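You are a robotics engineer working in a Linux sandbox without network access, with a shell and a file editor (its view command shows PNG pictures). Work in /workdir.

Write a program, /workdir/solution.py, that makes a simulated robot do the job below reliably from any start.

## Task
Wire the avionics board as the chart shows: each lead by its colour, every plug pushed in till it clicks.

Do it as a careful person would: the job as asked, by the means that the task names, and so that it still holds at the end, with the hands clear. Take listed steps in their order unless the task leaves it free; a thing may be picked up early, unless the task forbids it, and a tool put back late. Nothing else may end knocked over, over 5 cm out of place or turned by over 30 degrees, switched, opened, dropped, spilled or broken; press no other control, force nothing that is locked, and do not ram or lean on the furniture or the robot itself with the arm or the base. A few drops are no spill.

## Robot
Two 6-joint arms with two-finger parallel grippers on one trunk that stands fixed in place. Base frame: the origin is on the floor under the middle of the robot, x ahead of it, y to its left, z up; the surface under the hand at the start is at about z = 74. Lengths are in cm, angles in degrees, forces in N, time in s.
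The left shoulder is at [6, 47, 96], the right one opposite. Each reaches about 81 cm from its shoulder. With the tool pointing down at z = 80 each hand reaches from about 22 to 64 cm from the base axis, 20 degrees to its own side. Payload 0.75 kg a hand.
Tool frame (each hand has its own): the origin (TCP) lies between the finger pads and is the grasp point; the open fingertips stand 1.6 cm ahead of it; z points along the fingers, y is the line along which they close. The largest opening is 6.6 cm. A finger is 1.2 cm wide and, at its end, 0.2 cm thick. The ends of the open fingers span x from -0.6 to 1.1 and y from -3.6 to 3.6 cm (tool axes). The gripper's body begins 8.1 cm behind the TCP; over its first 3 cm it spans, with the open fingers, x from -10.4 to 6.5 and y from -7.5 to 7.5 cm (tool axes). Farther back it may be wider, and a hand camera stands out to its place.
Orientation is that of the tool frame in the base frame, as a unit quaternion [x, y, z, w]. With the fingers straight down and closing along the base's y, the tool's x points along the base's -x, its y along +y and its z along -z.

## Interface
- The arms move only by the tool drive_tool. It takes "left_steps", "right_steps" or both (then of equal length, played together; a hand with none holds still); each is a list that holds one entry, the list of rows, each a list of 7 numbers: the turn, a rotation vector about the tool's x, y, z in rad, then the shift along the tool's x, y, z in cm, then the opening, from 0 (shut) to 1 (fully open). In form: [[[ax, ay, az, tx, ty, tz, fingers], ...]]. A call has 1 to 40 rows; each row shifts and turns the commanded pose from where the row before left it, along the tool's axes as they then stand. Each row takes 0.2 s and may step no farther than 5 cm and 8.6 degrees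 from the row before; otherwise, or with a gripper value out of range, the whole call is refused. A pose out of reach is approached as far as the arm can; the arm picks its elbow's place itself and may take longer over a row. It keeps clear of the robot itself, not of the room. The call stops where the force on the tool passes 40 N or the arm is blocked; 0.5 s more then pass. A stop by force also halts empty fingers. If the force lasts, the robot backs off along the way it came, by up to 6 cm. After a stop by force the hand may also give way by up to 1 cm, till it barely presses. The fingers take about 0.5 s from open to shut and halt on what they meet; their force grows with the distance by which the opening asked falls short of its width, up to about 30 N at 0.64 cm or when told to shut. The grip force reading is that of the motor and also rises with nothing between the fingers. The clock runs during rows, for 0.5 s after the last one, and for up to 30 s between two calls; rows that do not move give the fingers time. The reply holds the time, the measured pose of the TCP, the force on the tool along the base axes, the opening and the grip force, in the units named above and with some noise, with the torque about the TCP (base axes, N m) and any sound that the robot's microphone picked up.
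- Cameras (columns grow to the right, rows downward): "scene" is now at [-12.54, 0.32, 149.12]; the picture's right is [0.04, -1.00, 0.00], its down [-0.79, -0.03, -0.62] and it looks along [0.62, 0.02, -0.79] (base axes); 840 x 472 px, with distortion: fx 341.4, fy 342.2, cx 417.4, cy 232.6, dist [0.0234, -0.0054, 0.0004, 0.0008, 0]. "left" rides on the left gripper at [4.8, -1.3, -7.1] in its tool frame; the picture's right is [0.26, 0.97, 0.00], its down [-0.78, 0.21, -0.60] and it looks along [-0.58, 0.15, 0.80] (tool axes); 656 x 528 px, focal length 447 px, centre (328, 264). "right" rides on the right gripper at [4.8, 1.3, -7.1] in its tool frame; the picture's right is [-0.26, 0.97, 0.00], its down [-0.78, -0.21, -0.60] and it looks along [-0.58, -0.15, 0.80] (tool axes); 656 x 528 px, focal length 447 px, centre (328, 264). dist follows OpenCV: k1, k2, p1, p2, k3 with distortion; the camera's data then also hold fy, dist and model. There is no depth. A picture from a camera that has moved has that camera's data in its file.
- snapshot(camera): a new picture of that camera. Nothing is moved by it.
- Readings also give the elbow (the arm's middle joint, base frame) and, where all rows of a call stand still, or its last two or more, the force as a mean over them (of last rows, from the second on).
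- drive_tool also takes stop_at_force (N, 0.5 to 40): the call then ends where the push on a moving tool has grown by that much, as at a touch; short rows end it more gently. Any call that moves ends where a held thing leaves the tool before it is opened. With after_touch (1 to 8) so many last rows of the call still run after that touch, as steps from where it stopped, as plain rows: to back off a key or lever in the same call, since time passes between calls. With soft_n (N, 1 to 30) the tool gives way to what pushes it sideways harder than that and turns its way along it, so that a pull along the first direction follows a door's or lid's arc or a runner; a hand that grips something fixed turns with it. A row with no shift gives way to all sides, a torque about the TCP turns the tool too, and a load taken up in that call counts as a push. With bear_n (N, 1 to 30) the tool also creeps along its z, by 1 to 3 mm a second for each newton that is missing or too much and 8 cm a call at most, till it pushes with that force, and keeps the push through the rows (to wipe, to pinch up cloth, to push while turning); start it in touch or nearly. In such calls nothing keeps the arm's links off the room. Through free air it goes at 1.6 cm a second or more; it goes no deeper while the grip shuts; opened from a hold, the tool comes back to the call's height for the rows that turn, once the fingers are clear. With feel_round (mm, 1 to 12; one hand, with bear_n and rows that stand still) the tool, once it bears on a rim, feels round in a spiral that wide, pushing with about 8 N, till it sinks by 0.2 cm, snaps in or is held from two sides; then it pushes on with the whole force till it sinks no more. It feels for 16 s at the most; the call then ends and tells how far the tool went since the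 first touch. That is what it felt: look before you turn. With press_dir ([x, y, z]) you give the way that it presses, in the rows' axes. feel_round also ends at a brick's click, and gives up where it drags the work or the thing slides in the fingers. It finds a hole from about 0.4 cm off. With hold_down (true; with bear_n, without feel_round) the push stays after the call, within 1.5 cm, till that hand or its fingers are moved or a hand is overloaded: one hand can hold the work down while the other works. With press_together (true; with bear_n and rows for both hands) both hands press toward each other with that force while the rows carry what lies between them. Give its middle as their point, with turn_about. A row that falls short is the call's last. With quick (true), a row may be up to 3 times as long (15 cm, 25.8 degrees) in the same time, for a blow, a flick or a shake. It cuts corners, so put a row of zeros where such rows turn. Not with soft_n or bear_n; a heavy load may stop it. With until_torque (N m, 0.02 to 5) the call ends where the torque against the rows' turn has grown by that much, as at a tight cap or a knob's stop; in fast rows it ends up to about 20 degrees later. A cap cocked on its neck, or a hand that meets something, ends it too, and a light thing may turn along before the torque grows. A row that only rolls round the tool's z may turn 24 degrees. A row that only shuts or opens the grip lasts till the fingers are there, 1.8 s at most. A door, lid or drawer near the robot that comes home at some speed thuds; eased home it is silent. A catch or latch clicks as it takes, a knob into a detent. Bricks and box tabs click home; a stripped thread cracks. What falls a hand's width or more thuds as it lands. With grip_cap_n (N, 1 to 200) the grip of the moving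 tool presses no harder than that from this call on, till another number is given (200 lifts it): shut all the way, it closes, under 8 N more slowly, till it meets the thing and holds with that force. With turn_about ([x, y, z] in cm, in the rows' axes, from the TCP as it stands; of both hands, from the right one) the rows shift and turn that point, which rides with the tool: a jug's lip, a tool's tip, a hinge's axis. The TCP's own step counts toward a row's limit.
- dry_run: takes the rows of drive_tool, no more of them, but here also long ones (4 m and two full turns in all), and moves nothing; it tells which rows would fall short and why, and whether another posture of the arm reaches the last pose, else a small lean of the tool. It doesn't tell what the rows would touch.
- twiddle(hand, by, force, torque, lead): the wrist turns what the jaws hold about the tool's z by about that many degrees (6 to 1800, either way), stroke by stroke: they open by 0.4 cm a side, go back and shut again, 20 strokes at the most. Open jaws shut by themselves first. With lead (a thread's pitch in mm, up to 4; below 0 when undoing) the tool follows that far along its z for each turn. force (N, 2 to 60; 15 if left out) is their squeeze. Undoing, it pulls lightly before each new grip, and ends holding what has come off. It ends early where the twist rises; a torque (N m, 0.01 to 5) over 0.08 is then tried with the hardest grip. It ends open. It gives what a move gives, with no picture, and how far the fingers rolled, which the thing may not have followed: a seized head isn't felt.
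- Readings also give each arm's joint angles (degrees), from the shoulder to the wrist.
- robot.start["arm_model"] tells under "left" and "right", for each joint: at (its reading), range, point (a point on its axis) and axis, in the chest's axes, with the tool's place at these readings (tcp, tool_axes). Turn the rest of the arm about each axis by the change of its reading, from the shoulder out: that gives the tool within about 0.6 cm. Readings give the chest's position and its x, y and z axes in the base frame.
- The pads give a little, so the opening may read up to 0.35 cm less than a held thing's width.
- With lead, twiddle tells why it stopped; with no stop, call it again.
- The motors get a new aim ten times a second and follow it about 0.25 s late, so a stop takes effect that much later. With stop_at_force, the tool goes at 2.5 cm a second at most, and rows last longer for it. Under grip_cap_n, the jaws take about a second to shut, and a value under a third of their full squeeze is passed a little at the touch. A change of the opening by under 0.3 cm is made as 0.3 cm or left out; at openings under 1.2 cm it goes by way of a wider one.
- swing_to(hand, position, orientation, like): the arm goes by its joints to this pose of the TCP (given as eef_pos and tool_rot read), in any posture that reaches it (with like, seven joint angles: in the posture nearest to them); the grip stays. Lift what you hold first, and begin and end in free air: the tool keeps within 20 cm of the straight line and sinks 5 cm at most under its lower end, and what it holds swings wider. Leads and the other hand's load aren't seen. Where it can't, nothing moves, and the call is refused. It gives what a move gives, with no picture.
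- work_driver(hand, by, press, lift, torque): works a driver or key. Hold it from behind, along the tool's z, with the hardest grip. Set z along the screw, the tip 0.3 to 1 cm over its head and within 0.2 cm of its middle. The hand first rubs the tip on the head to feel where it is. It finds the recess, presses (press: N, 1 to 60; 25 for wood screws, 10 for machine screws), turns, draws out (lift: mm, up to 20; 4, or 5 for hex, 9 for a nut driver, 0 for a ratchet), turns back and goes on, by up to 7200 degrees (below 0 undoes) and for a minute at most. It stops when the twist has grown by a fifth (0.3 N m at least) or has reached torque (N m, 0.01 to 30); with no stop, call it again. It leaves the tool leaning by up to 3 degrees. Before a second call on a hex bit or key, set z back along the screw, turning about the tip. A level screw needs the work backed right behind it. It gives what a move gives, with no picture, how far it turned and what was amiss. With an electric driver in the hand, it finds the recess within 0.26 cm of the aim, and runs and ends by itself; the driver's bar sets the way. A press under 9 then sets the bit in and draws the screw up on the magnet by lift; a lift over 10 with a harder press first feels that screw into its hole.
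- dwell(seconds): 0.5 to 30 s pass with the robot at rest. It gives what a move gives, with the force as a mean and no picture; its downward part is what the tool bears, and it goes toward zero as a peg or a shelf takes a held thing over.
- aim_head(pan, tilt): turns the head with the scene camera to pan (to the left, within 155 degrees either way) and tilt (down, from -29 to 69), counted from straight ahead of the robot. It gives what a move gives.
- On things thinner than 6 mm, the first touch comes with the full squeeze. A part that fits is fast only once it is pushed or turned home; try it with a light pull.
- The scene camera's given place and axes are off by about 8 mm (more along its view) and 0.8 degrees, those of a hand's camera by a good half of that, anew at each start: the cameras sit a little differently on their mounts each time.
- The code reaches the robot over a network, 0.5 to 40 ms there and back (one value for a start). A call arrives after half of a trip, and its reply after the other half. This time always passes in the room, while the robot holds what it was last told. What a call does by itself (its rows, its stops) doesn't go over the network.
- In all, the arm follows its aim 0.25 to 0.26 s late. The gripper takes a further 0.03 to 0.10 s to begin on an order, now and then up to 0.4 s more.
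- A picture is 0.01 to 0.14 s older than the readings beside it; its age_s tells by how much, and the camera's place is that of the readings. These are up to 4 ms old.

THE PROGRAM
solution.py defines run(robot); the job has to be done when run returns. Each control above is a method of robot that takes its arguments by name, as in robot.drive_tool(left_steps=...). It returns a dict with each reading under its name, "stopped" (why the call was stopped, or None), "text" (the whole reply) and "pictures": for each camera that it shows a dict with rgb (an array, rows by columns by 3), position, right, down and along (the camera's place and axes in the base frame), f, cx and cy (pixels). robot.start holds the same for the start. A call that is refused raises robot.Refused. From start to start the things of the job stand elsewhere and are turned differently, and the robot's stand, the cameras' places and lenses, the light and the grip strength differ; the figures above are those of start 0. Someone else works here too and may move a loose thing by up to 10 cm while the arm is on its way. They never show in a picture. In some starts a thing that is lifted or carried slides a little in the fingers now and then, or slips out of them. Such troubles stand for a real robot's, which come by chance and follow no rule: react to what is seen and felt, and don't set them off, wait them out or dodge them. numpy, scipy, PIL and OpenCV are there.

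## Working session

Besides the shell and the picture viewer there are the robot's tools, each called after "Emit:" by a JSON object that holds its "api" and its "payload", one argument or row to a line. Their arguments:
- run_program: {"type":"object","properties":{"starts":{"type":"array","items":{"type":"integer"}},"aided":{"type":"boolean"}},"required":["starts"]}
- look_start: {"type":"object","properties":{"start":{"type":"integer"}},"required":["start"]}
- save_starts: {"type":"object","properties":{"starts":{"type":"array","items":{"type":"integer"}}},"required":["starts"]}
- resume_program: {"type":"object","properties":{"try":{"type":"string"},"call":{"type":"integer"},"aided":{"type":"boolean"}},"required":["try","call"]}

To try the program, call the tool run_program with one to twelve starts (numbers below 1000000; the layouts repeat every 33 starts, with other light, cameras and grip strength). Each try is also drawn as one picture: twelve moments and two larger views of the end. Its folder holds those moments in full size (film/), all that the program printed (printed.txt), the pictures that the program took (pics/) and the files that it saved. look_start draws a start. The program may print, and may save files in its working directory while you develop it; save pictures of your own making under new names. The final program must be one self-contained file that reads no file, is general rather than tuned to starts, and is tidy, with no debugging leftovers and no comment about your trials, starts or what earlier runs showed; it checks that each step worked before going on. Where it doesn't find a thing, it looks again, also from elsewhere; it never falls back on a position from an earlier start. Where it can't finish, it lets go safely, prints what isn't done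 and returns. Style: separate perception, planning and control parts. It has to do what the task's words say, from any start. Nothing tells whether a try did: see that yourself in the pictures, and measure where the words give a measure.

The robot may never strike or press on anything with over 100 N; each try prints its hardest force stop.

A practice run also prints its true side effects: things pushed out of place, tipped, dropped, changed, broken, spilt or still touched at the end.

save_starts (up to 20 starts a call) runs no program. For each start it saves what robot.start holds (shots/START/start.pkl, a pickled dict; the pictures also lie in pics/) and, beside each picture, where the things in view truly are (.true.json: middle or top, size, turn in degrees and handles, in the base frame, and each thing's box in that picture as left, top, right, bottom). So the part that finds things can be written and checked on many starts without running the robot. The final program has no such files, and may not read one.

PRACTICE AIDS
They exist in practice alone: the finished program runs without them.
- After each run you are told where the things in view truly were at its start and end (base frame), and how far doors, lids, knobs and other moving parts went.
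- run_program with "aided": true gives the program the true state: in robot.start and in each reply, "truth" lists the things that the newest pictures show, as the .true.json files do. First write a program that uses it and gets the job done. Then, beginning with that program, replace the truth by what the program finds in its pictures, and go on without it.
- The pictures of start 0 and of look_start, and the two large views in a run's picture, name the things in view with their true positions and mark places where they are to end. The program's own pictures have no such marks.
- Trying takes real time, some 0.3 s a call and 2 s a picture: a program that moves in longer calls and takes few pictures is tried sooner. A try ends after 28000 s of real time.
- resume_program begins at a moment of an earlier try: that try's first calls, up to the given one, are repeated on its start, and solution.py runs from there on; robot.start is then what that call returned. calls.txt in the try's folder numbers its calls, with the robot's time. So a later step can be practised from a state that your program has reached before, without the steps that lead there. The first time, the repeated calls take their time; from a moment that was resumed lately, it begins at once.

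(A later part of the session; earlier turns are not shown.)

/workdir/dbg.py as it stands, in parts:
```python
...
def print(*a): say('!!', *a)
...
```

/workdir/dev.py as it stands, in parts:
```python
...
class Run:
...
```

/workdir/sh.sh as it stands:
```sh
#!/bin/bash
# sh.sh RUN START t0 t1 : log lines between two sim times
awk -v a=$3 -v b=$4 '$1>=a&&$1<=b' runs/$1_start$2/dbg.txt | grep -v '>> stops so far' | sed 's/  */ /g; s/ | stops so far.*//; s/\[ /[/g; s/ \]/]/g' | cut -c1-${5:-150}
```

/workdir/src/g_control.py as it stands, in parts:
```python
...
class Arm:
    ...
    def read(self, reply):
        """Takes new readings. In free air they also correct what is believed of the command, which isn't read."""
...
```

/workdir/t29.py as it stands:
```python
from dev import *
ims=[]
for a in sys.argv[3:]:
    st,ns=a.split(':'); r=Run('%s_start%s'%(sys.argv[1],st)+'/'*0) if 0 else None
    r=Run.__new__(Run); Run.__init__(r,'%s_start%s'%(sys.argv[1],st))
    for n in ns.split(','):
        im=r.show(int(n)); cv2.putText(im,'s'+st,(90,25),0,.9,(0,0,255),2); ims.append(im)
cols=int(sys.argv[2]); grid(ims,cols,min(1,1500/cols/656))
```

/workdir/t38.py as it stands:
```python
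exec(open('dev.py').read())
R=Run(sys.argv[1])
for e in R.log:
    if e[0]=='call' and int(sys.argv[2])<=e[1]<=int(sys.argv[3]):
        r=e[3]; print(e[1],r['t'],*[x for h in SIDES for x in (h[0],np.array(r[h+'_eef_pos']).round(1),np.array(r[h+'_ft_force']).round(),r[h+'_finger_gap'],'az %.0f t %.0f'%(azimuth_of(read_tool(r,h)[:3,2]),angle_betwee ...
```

```bash
cd /workdir && python t38.py 017_start24 408 423; python t29.py 017 3 24:91,94,95,97,99,101; python - <<'E'
exec(open('/workdir/dev.py').read())
R=Run('017_start24')
for e in R.log:
    if e[0]=='call' and 408<=e[1]<=412: print(e[1],e[3]['right_joint angles'],e[3]['left_joint angles'],e[3]['right_elbow'],e[3]['left_elbow'])
E
```

```text
409 629.1 l [ 30.6 -13.8  95.9] [ 2. -2.  1.] 0.1 az -38 t 74 r [ 37.4 -16.   86.7] [-5. -3. -1.] 0.89 az -112 t 27
410 632.4 l [ 31.3 -13.6  95.7] [ 1. -6.  2.] 0.1 az -33 t 58 r [34.2 -9.6 86.5] [-4. -2. -1.] 0.89 az -165 t 18
411 635.1 l [ 30.5 -14.1  95. ] [-0. -2.  2.] 0.1 az -35 t 58 r [30.2 -6.5 88.4] [-4. -2. -2.] 0.89 az 157 t 26
412 638.6 l [ 30.8 -14.1  95.7] [-0.  1.  1.] 0.1 az -35 t 59 r [31.2 -5.  90.6] [-1. -3.  0.] 0.89 az 141 t 30
413 642.8 l [ 31.2 -14.1  95.8] [0. 0. 0.] 0.1 az -35 t 59 r [ 43.8 -11.8  96.8] [4. 3. 0.] 0.89 az 60 t 39
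414 644.7 l [44.5  2.  97.1] [ 4. -6. -1.] 0.1 az -61 t 40 r [ 43.7 -11.8  96.8] [ 5.  3. -0.] 0.89 az 60 t 40
415 646.7 l [ 41.8  13.  102.9] [  3. -10.  -1.] 0.11 az -59 t 28 r [ 43.1  -1.7 104.2] [-4.  4. -1.] 0.89 az 101 t 53
416 648.4 l [ 44.    8.3 109.5] [ -7.   4. -26.] 0.1 az -54 t 23 r [45.5  4.2 98.4] [-4.  0. 21.] 0.89 az 95 t 56
417 650.8 l [ 44.5   8.4 110.6] [-0. -0. -5.] 0.1 az -53 t 24 r [45.4  4.6 99.6] [0. 0. 2.] 1.79 az 95 t 57
418 652.0 l [ 44.1   8.  110.6] [-0. -3. -8.] 0.1 az -54 t 24 r [45.7  0.8 99.9] [4. 5. 7.] 1.77 az 95 t 60
419 655.8 l [ 40.6   8.3 115.2] [-5.  3. -5.] 0.11 az -93 t 28 r [46.2 -0.  99.3] [0. 1. 0.] 1.81 az 94 t 59
420 657.3 l [ 40.6   8.3 115.2] [-5.  4. -4.] 0.11 az -93 t 28 r [ 42.4  -5.  103.3] [ 2.  2. -1.] 6.57 az 108 t 36
422 662.9 l [ 40.7   8.3 115.2] [-3.  2. -2.] 0.11 az -93 t 28 r [ 42.5  -5.  103.6] [ 1.  1. -3.] 6.57 az 108 t 36
409 [48.6, 41.5, 0.0, 68.1, -8.8, 96.1, 109.9] [79.2, 39.0, 0.0, 79.2, -98.4, 40.2, 95.7] [22.11, -28.71, 114.5] [10.41, 23.91, 115.59]
410 [48.8, 39.1, 0.0, 70.5, 9.8, 85.4, 75.6] [77.8, 39.9, 0.0, 67.5, -61.6, 42.7, 49.7] [21.5, -29.3, 115.51] [11.01, 23.69, 115.17]
411 [48.9, 33.3, 0.0, 79.1, 25.4, 77.5, 44.2] [78.4, 40.5, 0.0, 67.7, -61.9, 41.5, 49.7] [20.1, -30.81, 117.8] [10.91, 23.5, 114.88]
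412 [47.3, 31.0, 0.0, 80.1, 31.4, 73.6, 30.2] [78.2, 40.2, 0.0, 67.3, -62.5, 41.6, 47.7] [19.89, -31.91, 118.61] [10.9, 23.6, 115.1]
```

View /workdir/v/m.png

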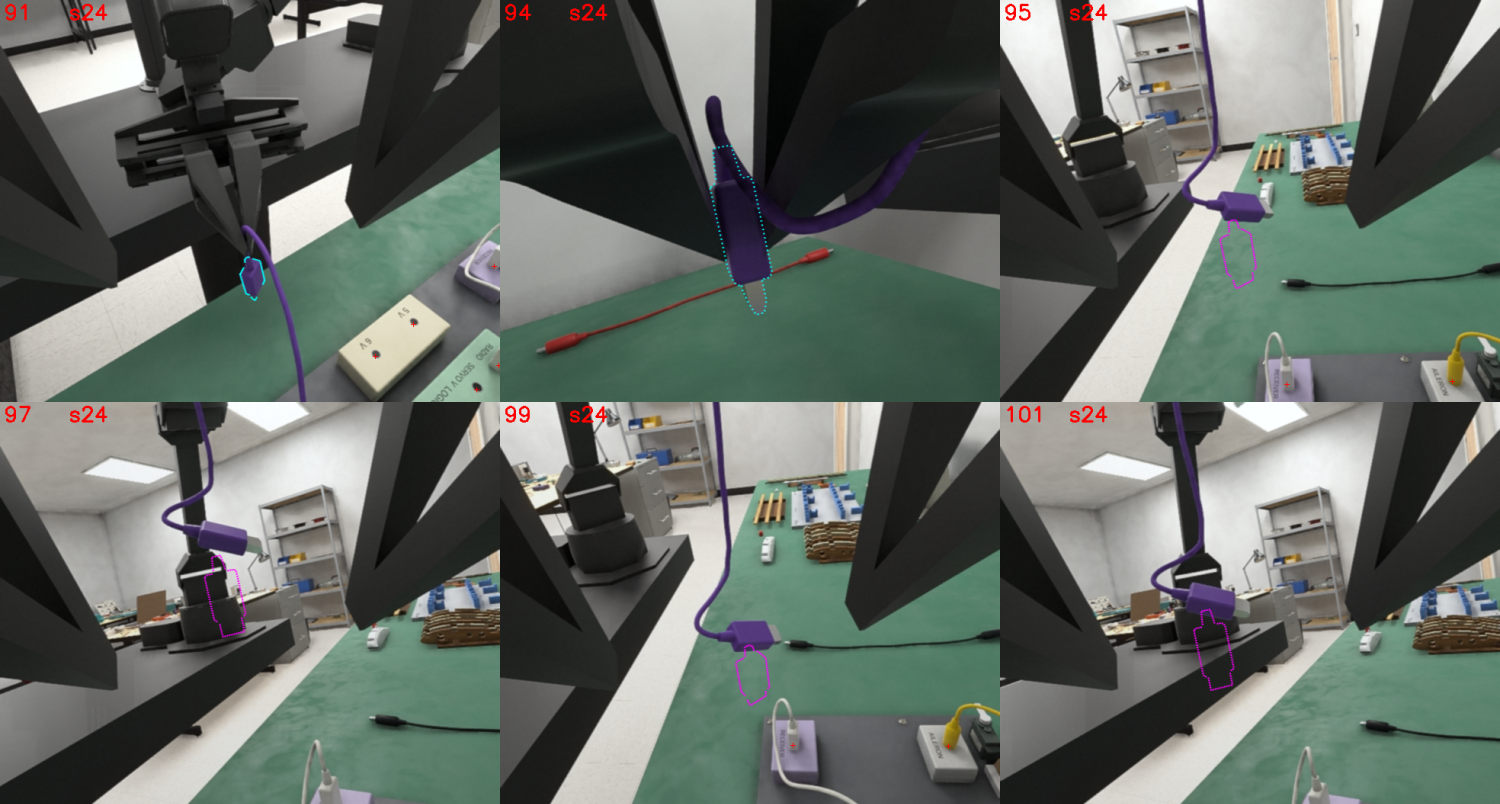

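```bash
cd /workdir && ./sh.sh 017 4 385 700 170 | grep -v " press " | head -40; echo; ./sh.sh 017 8 372 420 170 | head -24; grep -h "force on" runs/017_start{6,8}/dbg.txt | cut -c1-150
```

```text
 398 c256 pic 62 mark 1.00 at [47.52 22.99 74.35] moved [0.05 0.32 -0.05] tilt 91 roll -0 err [-0.38 0.29 -0.15] 90
 400 c258 pic 63 mark 1.00 at [47.46 22.98 74.32] moved [-0.05 -0.01 -0.04] tilt 91 roll -0 err [-0.44 0.28 -0.18] 90
 404 c262 closed left 2.98 grip [-0.05 0. 1.24] slant 50 az 2 
 404 c262 !! white lead: the left fingers closed to 0.18 cm
 404 c262 RECOVER white
 415 c269 pic 64 lying ([30.2, 19.4], 97, np.float64(0.67), 1.0)
 420 c271 pic 65 lying ([57.6, 15.4], -84, np.float64(0.62), 0.6)
 443 c281 pic 70 lying ([60.8, 15.4], -13, np.float64(0.66), 1.0) ([63.8, 13.7], -93, np.float64(0.65), 0.0)
 454 c285 pic 72 lying ([44.4, -20.5], 174, np.float64(0.7), 1.0)
 459 c287 pic 73 lying ([34.3, -63.4], 179, np.float64(0.65), 0.0)
 464 c289 pic 74 lying ([83.1, -7.0], 123, np.float64(0.74), 0.0)
 474 c293 pic 76 lying ([43.2, -0.4], -2, np.float64(0.69), 1.0) ([40.4, -7.2], 161, np.float64(0.65), 1.0)
 478 c295 pic 77 lying ([43.7, -7.0], 62, np.float64(0.69), 1.0) ([43.5, 0.3], 171, np.float64(0.64), 1.0) ([44.8, 9.5], 5, np.float64(0.63), 1.0)
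 483 c297 pic 78 lying ([24.4, 64.1], -92, np.float64(0.7), 0.0) ([24.3, 69.0], 90, np.float64(0.65), 0.0)
 488 c299 pic 79 lying ([44.5, -11.0], 172, np.float64(0.7), 1.0) ([44.3, -0.5], -177, np.float64(0.68), 1.0) ([44.6, 2.6], -169, np.float64(0.66), 1.0) ([43.5, -7.0], 60
 492 c301 pic 80 lying ([61.8, 10.5], -154, np.float64(0.8), 1.0) ([60.1, -4.6], -89, np.float64(0.72), 1.0) ([44.5, -10.3], -4, np.float64(0.71), 1.0) ([44.6, 2.4], 40, 
 498 c303 TAKE_FROM_TABLE white left
 504 c305 pic 82 NO white expected [30.17 19.35 74.56]
 504 c305 !! white lead: the plug isn't where it was
 504 c305 RECOVER white
 512 c311 pic 83 lying ([28.0, 19.9], 91, np.float64(0.71), 1.0)
 530 c319 pic 87 lying ([47.1, 1.9], 77, np.float64(0.69), 0.1) ([75.5, -10.2], 27, np.float64(0.68), 0.3) ([88.1, -10.3], -140, np.float64(0.64), 0.0)
 540 c323 pic 89 lying ([61.0, 21.0], -2, np.float64(0.62), 0.0)
 548 c327 pic 91 lying ([43.7, -20.4], -179, np.float64(0.67), 1.0) ([45.0, -17.5], -1, np.float64(0.62), 1.0)
 557 c331 pic 93 lying ([61.1, -12.0], 100, np.float64(0.66), 0.0) ([61.2, -16.9], -91, np.float64(0.65), 0.0)
 561 c333 pic 94 lying ([52.3, -63.1], 9, np.float64(0.65), 0.0)
 566 c335 pic 95 lying ([58.9, -5.0], -79, np.float64(0.69), 0.0)
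 571 c337 pic 96 lying ([43.7, -0.5], -4, np.float64(0.7), 1.0) ([44.6, -10.3], -13, np.float64(0.64), 1.0)
 576 c339 pic 97 lying ([24.4, 66.8], -90, np.float64(0.74), 0.0) ([24.4, 71.0], 89, np.float64(0.72), 0.0)
 581 c341 pic 98 lying ([43.6, -7.6], -2, np.float64(0.7), 1.0) ([44.1, 0.9], -127, np.float64(0.7), 1.0) ([44.8, -17.4], 4, np.float64(0.65), 1.0)
 584 c343 pic 99 lying ([45.0, -10.6], 10, np.float64(0.68), 1.0) ([61.4, 19.0], -107, np.float64(0.67), 1.0)
 589 c345 pic 100 lying ([56.9, -63.2], 178, np.float64(0.65), 0.0) ([69.1, -63.2], 11, np.float64(0.64), 0.0) ([64.8, -63.2], -178, np.float64(0.62), 0.0)
 589 c345 TAKE_FROM_TABLE white left
 596 c347 pic 101 mark 0.75 at [24.31 71.95 74.37] moved [-0.07 5.16 -0.51] tilt 94 roll -1 err [-3.99 6.95 -6.23] 91
 598 c349 pic 102 mark 0.63 at [24.33 72.02 74.41] moved [0.02 0.07 0.04] tilt 94 roll 0 err [-3.07 1.72 -2.59] 91
 601 c350 >> stopped in row 1 (left hand): the force on the tool passed its limit at 41 N (the readings are from after the stop); the commanded pose is now the measured o
 601 c350 !! white lead: a move was stopped: stopped in row 1 (left hand): the force on the tool passed its limit at 41 N (the readings are from after the stop); the comm
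 601 c350 RECOVER white
 623 c363 pic 106 lying ([52.8, -63.2], -178, np.float64(0.66), 0.0)
 628 c365 pic 107 lying ([90.9, 5.9], -54, np.float64(0.73), 0.0)

 378 c245 pic 62 mark 1.00 at [32.39 19.72 74.28] moved [0.2 -0.18 -0.14] tilt 89 roll -0 err [0.09 -0.28 -0.22] 90
 381 c247 pic 63 mark 0.98 at [32.5 20.08 74.3] moved [0.11 0.35 0.01] tilt 89 roll 2 err [0.2 0.08 -0.2] 90
 387 c253 >> stopped in row 1 (left hand): the force on the tool passed its limit at 40 N (the readings are from after the stop); the commanded pose is now the measured o
 388 c254 closed left 3.01 grip [-0.3 -0. 1.44] slant 50 az 176 
 388 c254 !! white lead: the left fingers closed to 2.02 cm
 388 c254 RECOVER white
 395 c261 pic 64 lying ([58.8, 18.3], -4, np.float64(1.0), 0.0) ([32.1, 20.1], 178, np.float64(0.85), 0.0)
 404 c265 pic 66 lying ([89.0, -24.6], 70, np.float64(0.79), 0.0) ([58.0, -24.8], -112, np.float64(0.75), 0.2) ([58.8, -16.6], 87, np.float64(0.65), 0.0)
 409 c267 TAKE_FROM_TABLE white left
 413 c269 pic 68 mark 1.00 at [32.32 19.91 74.29] moved [0.18 -0.15 -0.06] tilt 89 roll -2 err [0.12 -0.29 -0.21] 90
 414 c271 pic 69 mark 0.98 at [32.48 20. 74.24] moved [0.16 0.1 -0.05] tilt 89 roll 0 err [0.28 -0.2 -0.26] 90
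 418 c276 >> stopped in row 1 (left hand): the force on the tool passed its limit at 40 N (the readings are from after the stop); the commanded pose is now the measured o
 418 c276 closed left 1.6 grip [-0.2 -0.01 1.59] slant 50 az 178 
 420 c278 pic 70 mark 0.97 at [32.37 20.23 80.57] moved [-0.17 0.03 0.31] tilt 91 roll -0 err [0.07 -0.17 -0.03] 90
 420 c278 hold left True [0.13 0.02 1.48] slant 51 gap 1.6
 420 c278 PLAN white
 420 c278 plan 1.1 right RADIO {'right': 'plug', 'left': 'plug'}
 420 c278 PASS_LOOSE_PLUG white left
  534 c323 >> stopped in row 1 (right hand): the force on the tool passed its limit at 40 N (the readings are from after the stop); the commanded pose
  387 c253 >> stopped in row 1 (left hand): the force on the tool passed its limit at 40 N (the readings are from after the stop); the commanded pose 
  418 c276 >> stopped in row 1 (left hand): the force on the tool passed its limit at 40 N (the readings are from after the stop); the commanded pose 
```

```bash
cd /workdir && python t38.py 017_start4 255 268; python t38.py 017_start8 248 255;  python t38.py 017_start8 272 277; python t38.py 017_start6 318 325; python t29.py 017 3 4:62,63,64,65,82,101
```

```text
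255 398.4 l [46.2 22.5 80.4] [-3.  3.  1.] 4.16 az 3 t 38 r [ 29.5 -35.7 100.2] [2. 1. 0.] 2.04 az 106 t 6
257 399.7 l [46.6 22.5 77.3] [ 0. -0.  1.] 2.95 az 1 t 39 r [ 29.5 -35.7 100.2] [1. 1. 0.] 2.04 az 106 t 6
259 400.8 l [46.4 22.7 76.5] [ 0. -0.  2.] 2.95 az 1 t 39 r [ 29.5 -35.7 100.2] [2. 1. 0.] 2.04 az 106 t 6
260 401.7 l [46.3 22.9 75.1] [-1.  2.  2.] 2.95 az 2 t 39 r [ 29.5 -35.7 100.2] [ 1. -0.  0.] 2.04 az 106 t 6
261 402.9 l [46.5 22.7 75.2] [-3.  2.  6.] 0.18 az 1 t 39 r [ 29.5 -35.7 100.2] [ 1. -1.  0.] 2.04 az 106 t 6
262 404.2 l [46.4 22.7 75.3] [1. 0. 1.] 2.98 az 2 t 39 r [ 29.5 -35.7 100.2] [1. 0. 0.] 2.04 az 106 t 6
263 405.0 l [46.4 22.7 75.3] [-1. -0.  0.] 2.98 az 1 t 39 r [ 29.5 -35.7 100.2] [ 2.  0. -0.] 2.04 az 106 t 6
264 406.2 l [44.1 22.4 79.7] [ 3. -2. -2.] 2.98 az 1 t 39 r [ 29.5 -35.7 100.2] [1. 1. 0.] 2.04 az 106 t 6
265 407.6 l [41.  22.3 85.8] [ 3. -2. -2.] 2.98 az 1 t 40 r [ 29.5 -35.7 100.2] [ 1.  2. -0.] 2.04 az 106 t 6
266 412.9 l [ 30.5  35.5 100.3] [ 0. -0. -2.] 2.98 az -70 t 3 r [ 29.4 -35.7 100.2] [ 1.  1. -0.] 2.04 az 106 t 6
267 413.6 l [ 30.5  35.5 100.3] [ 1.  0. -3.] 2.98 az -71 t 3 r [ 29.4 -35.7 100.2] [2. 0. 0.] 2.04 az 106 t 6
268 415.2 l [30.2 22.3 99.6] [-3.  3. -2.] 6.58 az 155 t 20 r [ 29.4 -35.7 100.2] [1. 0. 1.] 2.04 az 106 t 6
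248 382.9 l [33.5 20.5 76.5] [-3.  2.  2.] 3.05 az 176 t 42 r [ 30.2 -36.2 100.3] [ 2.  1. -0.] 2.04 az -1 t 1
249 383.6 l [33.6 20.2 76.8] [-1.  0. -2.] 3.05 az 176 t 42 r [ 30.2 -36.2 100.3] [1. 0. 0.] 2.04 az -1 t 1
250 384.6 l [33.4 20.2 75.8] [-1.  2. 11.] 3.05 az 176 t 42 r [ 30.2 -36.2 100.3] [ 1.  0. -0.] 2.04 az -1 t 1
251 385.3 l [33.5 20.2 75.8] [-2.  2. 15.] 3.05 az 176 t 42 r [ 30.2 -36.2 100.3] [1. 1. 0.] 2.04 az -1 t 1
252 386.0 l [33.5 20.2 75.8] [-0.  1. 20.] 3.05 az 176 t 42 r [ 30.2 -36.2 100.3] [ 1. -0. -0.] 2.04 az -1 t 1
253 386.8 l [33.4 20.2 75.9] [-2.  1.  1.] 2.02 az 176 t 42 r [ 30.2 -36.2 100.3] [ 0.  1. -0.] 2.04 az -1 t 1
254 387.7 l [33.4 20.2 75.9] [ 1. -1.  0.] 3.01 az 176 t 42 r [ 30.2 -36.2 100.3] [ 1. -0. -0.] 2.04 az -1 t 1
255 388.4 l [33.4 20.2 75.9] [-0.  0. -0.] 3.01 az 176 t 42 r [ 30.2 -36.2 100.3] [ 0. -0.  0.] 2.04 az -1 t 1
272 415.0 l [33.5 20.3 76.6] [-2.  2.  2.] 3.0 az 177 t 42 r [ 30.4 -36.1 100.5] [2. 1. 1.] 6.55 az -22 t 2
273 415.9 l [33.6 20.3 75.8] [-6.  4. 11.] 3.01 az 177 t 42 r [ 30.4 -36.1 100.4] [3. 1. 0.] 6.55 az -22 t 2
274 416.7 l [33.6 20.3 75.8] [ 3. -0. 16.] 3.02 az 177 t 42 r [ 30.4 -36.1 100.4] [2. 1. 2.] 6.55 az -22 t 2
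275 417.4 l [33.6 20.3 75.8] [ 2.  3. 21.] 3.02 az 177 t 42 r [ 30.4 -36.1 100.4] [2. 1. 0.] 6.55 az -22 t 2
276 418.1 l [33.6 20.4 75.8] [-1.  0.  2.] 1.6 az 177 t 42 r [ 30.4 -36.1 100.4] [-1. -1. -1.] 6.55 az -21 t 2
277 419.9 l [33.7 20.5 81.9] [ 3. -3. -2.] 1.6 az 177 t 42 r [ 30.4 -36.1 100.4] [-1. -0. -1.] 6.55 az -19 t 2
319 530.7 l [30.4 36.  99.6] [-3.  1. -2.] 2.49 az 75 t 2 r [ 26.  -34.7  76.2] [-2. -1.  1.] 3.0 az -175 t 40
320 531.7 l [30.4 36.  99.6] [-3.  1. -2.] 2.49 az 75 t 2 r [ 26.  -34.8  75.2] [-3. -2. 10.] 2.97 az -174 t 39
321 532.4 l [30.4 36.  99.7] [-3.  1. -2.] 2.49 az 75 t 2 r [ 26.  -34.8  75.2] [ 1. -2. 17.] 2.97 az -174 t 39
322 533.2 l [30.4 36.  99.7] [-2.  1. -2.] 2.49 az 75 t 2 r [ 26.  -34.8  75.2] [ 4. -2. 21.] 2.97 az -174 t 39
323 534.0 l [30.4 36.  99.7] [-1.  0. -0.] 2.49 az 75 t 2 r [ 26.  -34.6  75.2] [-0.  2.  3.] 1.96 az -175 t 39
324 534.9 l [30.4 36.  99.7] [-0. -0. -0.] 2.49 az 75 t 2 r [ 26.  -34.7  75.2] [-0. -0.  1.] 2.97 az -175 t 40
325 535.7 l [30.4 36.  99.7] [-0. -0. -0.] 2.49 az 75 t 2 r [ 26.  -34.7  75.2] [-1. -0.  1.] 2.97 az -175 t 39
```

View /workdir/v/m.png

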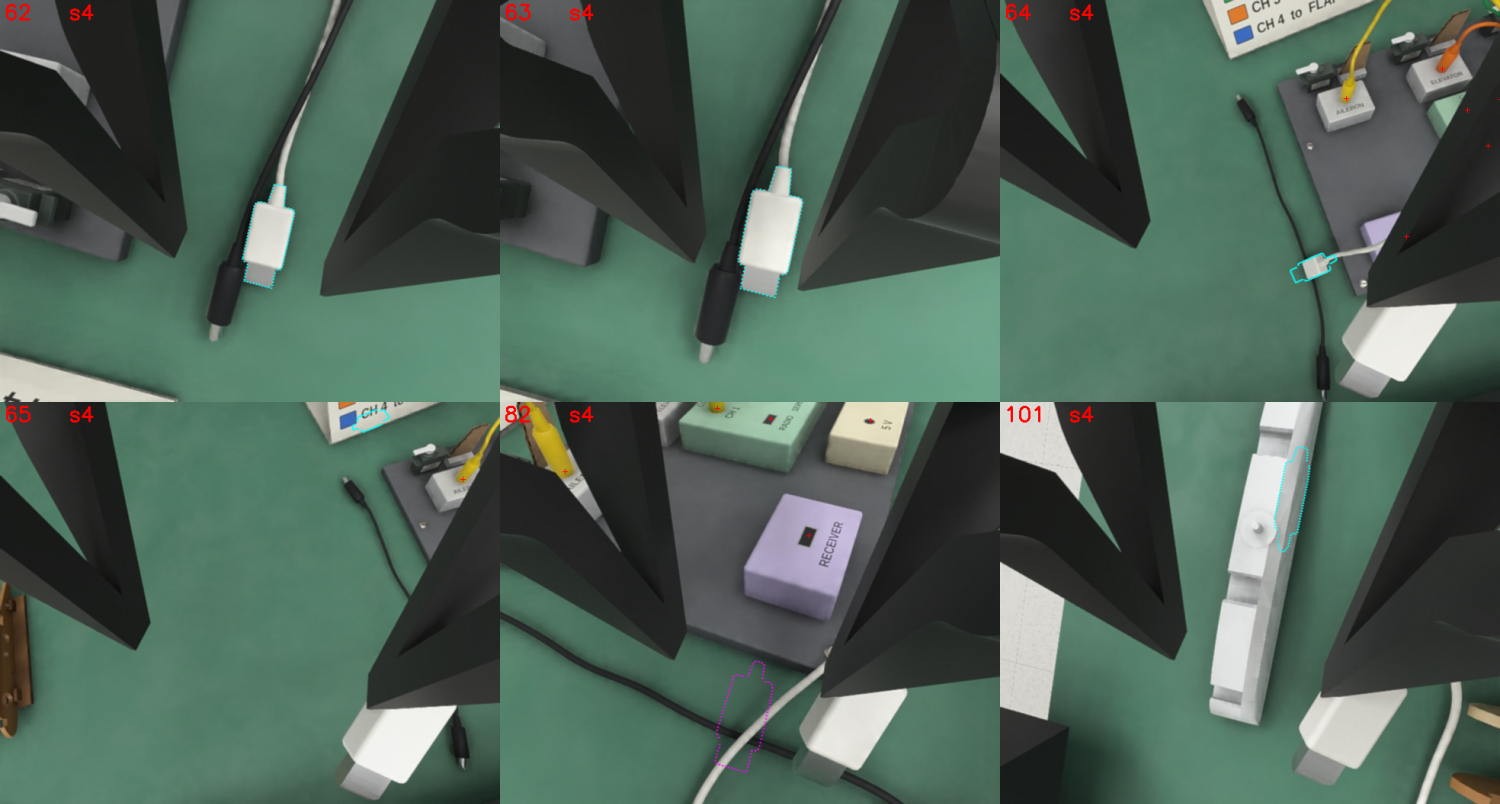

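```bash
cd /workdir && ./sh.sh 017 0 405 470 130 | head -48; echo ...; ./sh.sh 017 0 655 815 150 | grep -v " press "
```

```text
 408 c276 settled 4 [0.06 0.12 0.] az -19 q [46. 46. 87. -80. 51. 123.]
 409 c277 press [-0. -0. -6.] tip [0.07 0.19 0.02] F [-4. -3. 12.] gap 1.05
 410 c278 press [-0. -0. -11.] tip [0.08 0.18 0.02] F [-5. -3. 14.] gap 1.05
 413 c282 settled 2 [-0.01 -0.02 0.1] az -19 q [46. 46. 87. -80. 51. 123.]
 415 c283 press [-0. -0. -6.] tip [0.05 0.08 0.04] F [-2. -1. 10.] gap 1.05
 416 c284 press [-0. -0. -11.] tip [0.09 0.09 0.02] F [-3. -2. 15.] gap 1.05
 418 c287 settled 1 [0.04 0.02 0.05] az -19 q [46. 46. 87. -80. 51. 123.]
 420 c288 press [-0. -0. -6.] tip [-0.05 -0.21 -0.04] F [-5. -5. 10.] gap 1.05
 421 c289 press [-0. -0. -11.] tip [0.19 -0.33 -0.11] F [-1. -1. 13.] gap 1.04
 422 c290 press [0. 0. 5.] tip [0.22 -0.34 0.13] F [0. 1. -0.] gap 1.04
 426 c294 settled 2 [-0.06 0.01 0.05] az -19 q [46. 46. 87. -80. 51. 122.]
 427 c295 press [-0. -0. -6.] tip [-0.09 -0.09 -0.13] F [-5. -4. 8.] gap 1.04
 428 c296 press [-0. -0. -11.] tip [0.09 -0.17 -0.24] F [-2. -3. 12.] gap 1.04
 429 c297 press [0. 0. -12.] tip [0.24 -0.26 -0.37] F [0. -2. 13.] gap 1.05
 430 c298 press [0. 0. -15.] tip [0.48 -0.39 -0.57] F [2. -1. 14.] gap 1.05
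 430 c298 !! blue lead: the plug doesn't go into FLAP
 433 c300 press [0. 0. 5.] tip [0.61 -0.37 -0.1] F [2. 2. 0.] gap 1.05
 434 c301 press [0. 0. 10.] tip [0.87 -0.21 0.98] F [1. 2. 0.] gap 1.05
 436 c305 pic 64 mark 0.89 at [55.47 -18.98 81.4] moved [0.04 -0.04 0.24] tilt 29 err [0.26 -0.03 -0.02] 31
 436 c305 hold right True [0.26 -0.02 0.72] slant 86 gap 1.05
 436 c305 pic 64 right sockets 1 shift [-0.02 -0.02 0.03]
 436 c305 !! blue lead: the plug has shifted in the fingers
 436 c305 RECOVER blue
 439 c306 UNPLUG blue CH4 plug
 447 c309 pic 65 mark 0.87 at [50.52 -8.78 78.5] moved [0.15 -0.07 0.01] tilt 1 err [0.22 0.02 -0.05] 1
 451 c313 settled 4 [-0.19 -0.03 -0.21] az -30 q [58. 64. 50. -50. 28. 60.]
 452 c314 closed left 1.04 grip [-0.06 0.01 0.88] slant 50 az -30 
 453 c315 press [0. 0. 5.] tip [0.16 0.01 -1.35] F [6. -9. -4.] gap 1.04
 454 c316 press [0. 0. 10.] tip [0.15 -0.02 -1.3] F [4. -7. -6.] gap 1.04
 455 c317 press [0. 0. 15.] tip [0.18 -0.02 -1.16] F [2. -6. -14.] gap 1.04
 456 c318 press [0. 0. 18.] tip [0.22 -0.05 -0.57] F [-3. 3. -8.] gap 1.04
 458 c319 press [0. 0. 18.] tip [0.53 -0.26 -0.54] F [8. -16. -9.] gap 1.05
 459 c320 >> heard: pop
 459 c320 press [0. 0. 22.] tip [0.56 -0.24 -0.24] F [6. -11. -11.] gap 1.05
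 460 c321 press [0. 0. 26.] tip [0.96 -0.45 1.38] F [7. -11. -10.] gap 1.05
 464 c325 pic 66 mark 0.93 at [51.23 -9.11 85.74] moved [-0.03 0.02 -0.02] tilt 5 err [0.23 0.01 -0.01] 9
 464 c325 hold left True [-0.02 -0.01 0.87] slant 53 gap 1.05
 464 c325 PLAN blue
 464 c325 plan 44.7 left CH4 {'left': 'plug', 'right': 'plug'}
 464 c325 RELEASE_END blue right
...
 656 c455 >> heard: snap
 663 c460 LAY_DOWN white
 663 c460 RESULT white True
 663 c461 pic 94 scene
 663 c461 pic 80 lying ([42.6, -35.6], -160, np.float64(0.99), 0.0)
 663 c461 pic 81 lying ([42.5, -35.9], -160, np.float64(0.97), 0.1) ([69.1, -27.8], 10, np.float64(0.78), 0.0)
 663 c461 TAKE_FROM_TABLE purple right
 673 c463 pic 95 mark 0.97 at [42.78 -35.69 74.37] moved [0.15 -0.1 -0.06] tilt 88 roll -1
 675 c465 pic 96 mark 0.97 at [42.71 -35.7 74.39] moved [-0.07 -0.01 0.02] tilt 88 roll 1
 678 c469 closed right 1.6 grip [-0.13 0. 1.34] slant 50 az -161 
 680 c471 pic 97 mark 1.00 at [42.83 -35.65 80.31] moved [-0. -0.02 0.06] tilt 90 roll 0
 680 c471 hold right True [-0.09 -0.02 1.3] slant 50 gap 1.6
 680 c471 PLAN purple
 680 c471 plan 15.9 right SENSOR {'right': 'plug', 'left': 'cord'}
 680 c471 PASS_LOOSE_PLUG purple right
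 694 c475 pic 98 mark 0.96 at [44.67 -9.74 92.1] moved [0.84 -1.02 0.08] tilt 2 roll 19
 696 c477 pic 99 mark 0.96 at [44.48 -9.59 91.96] moved [0.65 -0.86 -0.06] tilt 2 roll 18
 696 c477 TAKE_HANGING purple left cord
 700 c480 pic 100 mark 0.99 at [44.65 -9.4 92.26] moved [0.17 0.19 0.31] tilt 3 roll -1
 702 c482 closed left 0.06 grip [0.17 -0.02 0.83] slant 75 az -81 
 702 c482 PLAN purple
 702 c482 plan 14.3 right TILT SENSOR {'right': 'plug', 'left': 'cord'}
 702 c482 PLUG_IN purple right TILT SENSOR
 708 c485 pic 101 NO purple expected [41.01 -19.04 80.25]
 708 c485 hold right False [-0.09 -0.02 1.3] slant 50 gap 1.67
 708 c485 pic 101 right sockets 1 shift [-0.03 -0.01 -0.05]
 710 c487 !! purple lead: the lead has slipped from the right hand
 710 c487 RECOVER purple
 716 c491 PLAN purple
 716 c491 plan 12.8 right TILT SENSOR {'right': 'across', 'left': 'cord'}
 716 c491 PASS_LOOSE_PLUG purple left
 724 c494 pic 103 NO purple expected [39.31 5.2 92.36]
 732 c496 pic 104 NO purple expected [39.31 5.2 92.36]
 740 c498 pic 105 NO purple expected [39.31 5.2 92.36]
 745 c500 pic 106 NO purple expected [39.31 5.2 92.36]
 745 c500 !! purple lead: the hanging plug is not to be seen
 745 c500 RECOVER purple
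 755 c503 PLAN purple
 755 c503 plan 15.7 right SENSOR {'right': 'plug', 'left': 'cord'}
 755 c503 PASS_LOOSE_PLUG purple left
 760 c506 pic 107 mark 0.84 at [39.03 5.71 93.36] moved [-0.27 0.67 1.31] tilt 39 roll 50
 767 c508 pic 108 NO purple expected [39.3 5.04 92.04]
 774 c510 pic 109 mark 0.88 at [39.03 5.41 93.39] moved [-0.27 0.37 1.35] tilt 38 roll 50
 774 c510 TAKE_HANGING purple right plug
 786 c513 pic 110 mark 0.96 at [39.51 4.94 93.96] moved [0.47 -0.48 0.56] tilt 37 roll -1
 788 c515 pic 111 mark 0.98 at [39.48 4.82 93.94] moved [0.45 -0.59 0.55] tilt 37 roll -2
 789 c517 pic 112 mark 0.94 at [39.46 4.93 93.92] moved [-0.02 0.11 -0.02] tilt 37 roll 1
 790 c518 closed right 1.6 grip [0.15 0. 0.82] slant 50 az 48 
 790 c519 pic 113 mark 0.92 at [39.24 4.99 93.99] moved [-0.09 -0.13 -0.04] tilt 37 roll -0
 790 c519 hold right True [0.29 -0.01 0.65] slant 32 gap 1.6
 790 c519 PLAN purple
 790 c519 plan 13.4 right SENSOR {'right': 'plug', 'left': 'cord'}
 790 c519 PLUG_IN purple right SENSOR
 797 c522 pic 114 mark 0.83 at [46.32 -8.47 80.45] moved [-0.06 -0.01 0.06] tilt 1 roll -0
 797 c522 hold right True [0.3 -0. 0.58] slant 32 gap 1.6
 797 c522 pic 114 right sockets 1 shift [-0.04 -0.08 -0.02]
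 800 c526 settled 4 [-0.01 -0.02 -0.08] az 1 q [52. 41. 85. -42. 40. 81.]
 806 c531 >> heard: snap
 807 c532 >> heard: thud, thud
 813 c536 PASS_LOOSE_PLUG purple left
 813 c536 !! purple lead: no place to pass the lead
 813 c536 RECOVER purple
 814 c537 PASS_LOOSE_PLUG purple left
 814 c537 !! purple lead: no place to pass the lead
 814 c537 RECOVER purple
```

```bash
cd /workdir && ls && wc -l src/*.py
```

```text
__pycache__
aims.pkl
aims.py
b1.pkl
b2.pkl
bench.py
build.sh
bview.py
cal17.pkl
dbg.py
dbg.txt
dev.py
e1.py
e2.py
ed.py
ex_am.py
ex_base.py
ex_base2.py
ex_base3.py
exp.py
fake
fake.py
ft1.py
full.py
k.pkl
keys.py
lab1.py
log.pkl
mk.py
mont.py
pics
rep.sh
runs
sfm.pkl
sfm.py
sh.sh
shots
show.py
solution.py
src
src_v1
src_v2
src_v3
src_v4
start0
t1.py
t10.py
t11.py
t12.py
t13.py
t14.py
t15.py
t16.py
t17.py
t18.py
t19.py
t2.py
t20.py
t21.py
t22.py
t23.py
t24.py
t25.py
t26.py
t27.py
t28.py
t29.py
t3.py
t30.py
t31.py
t32.py
t33.py
t34.py
t35.py
t36.py
t37.py
t38.py
t39.py
t4.py
t40.py
t41.py
t42.py
t5.py
t6.py
t7.py
t8.py
t9.py
v
    11 src/0_head.py
   166 src/a_geometry.py
   111 src/b_models.py
   151 src/c_picture.py
   230 src/d_plugs.py
   233 src/e_board.py
   199 src/f_planning.py
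   174 src/g_control.py
   651 src/h_skills.py
   228 src/i_job.py
  2154 total
```

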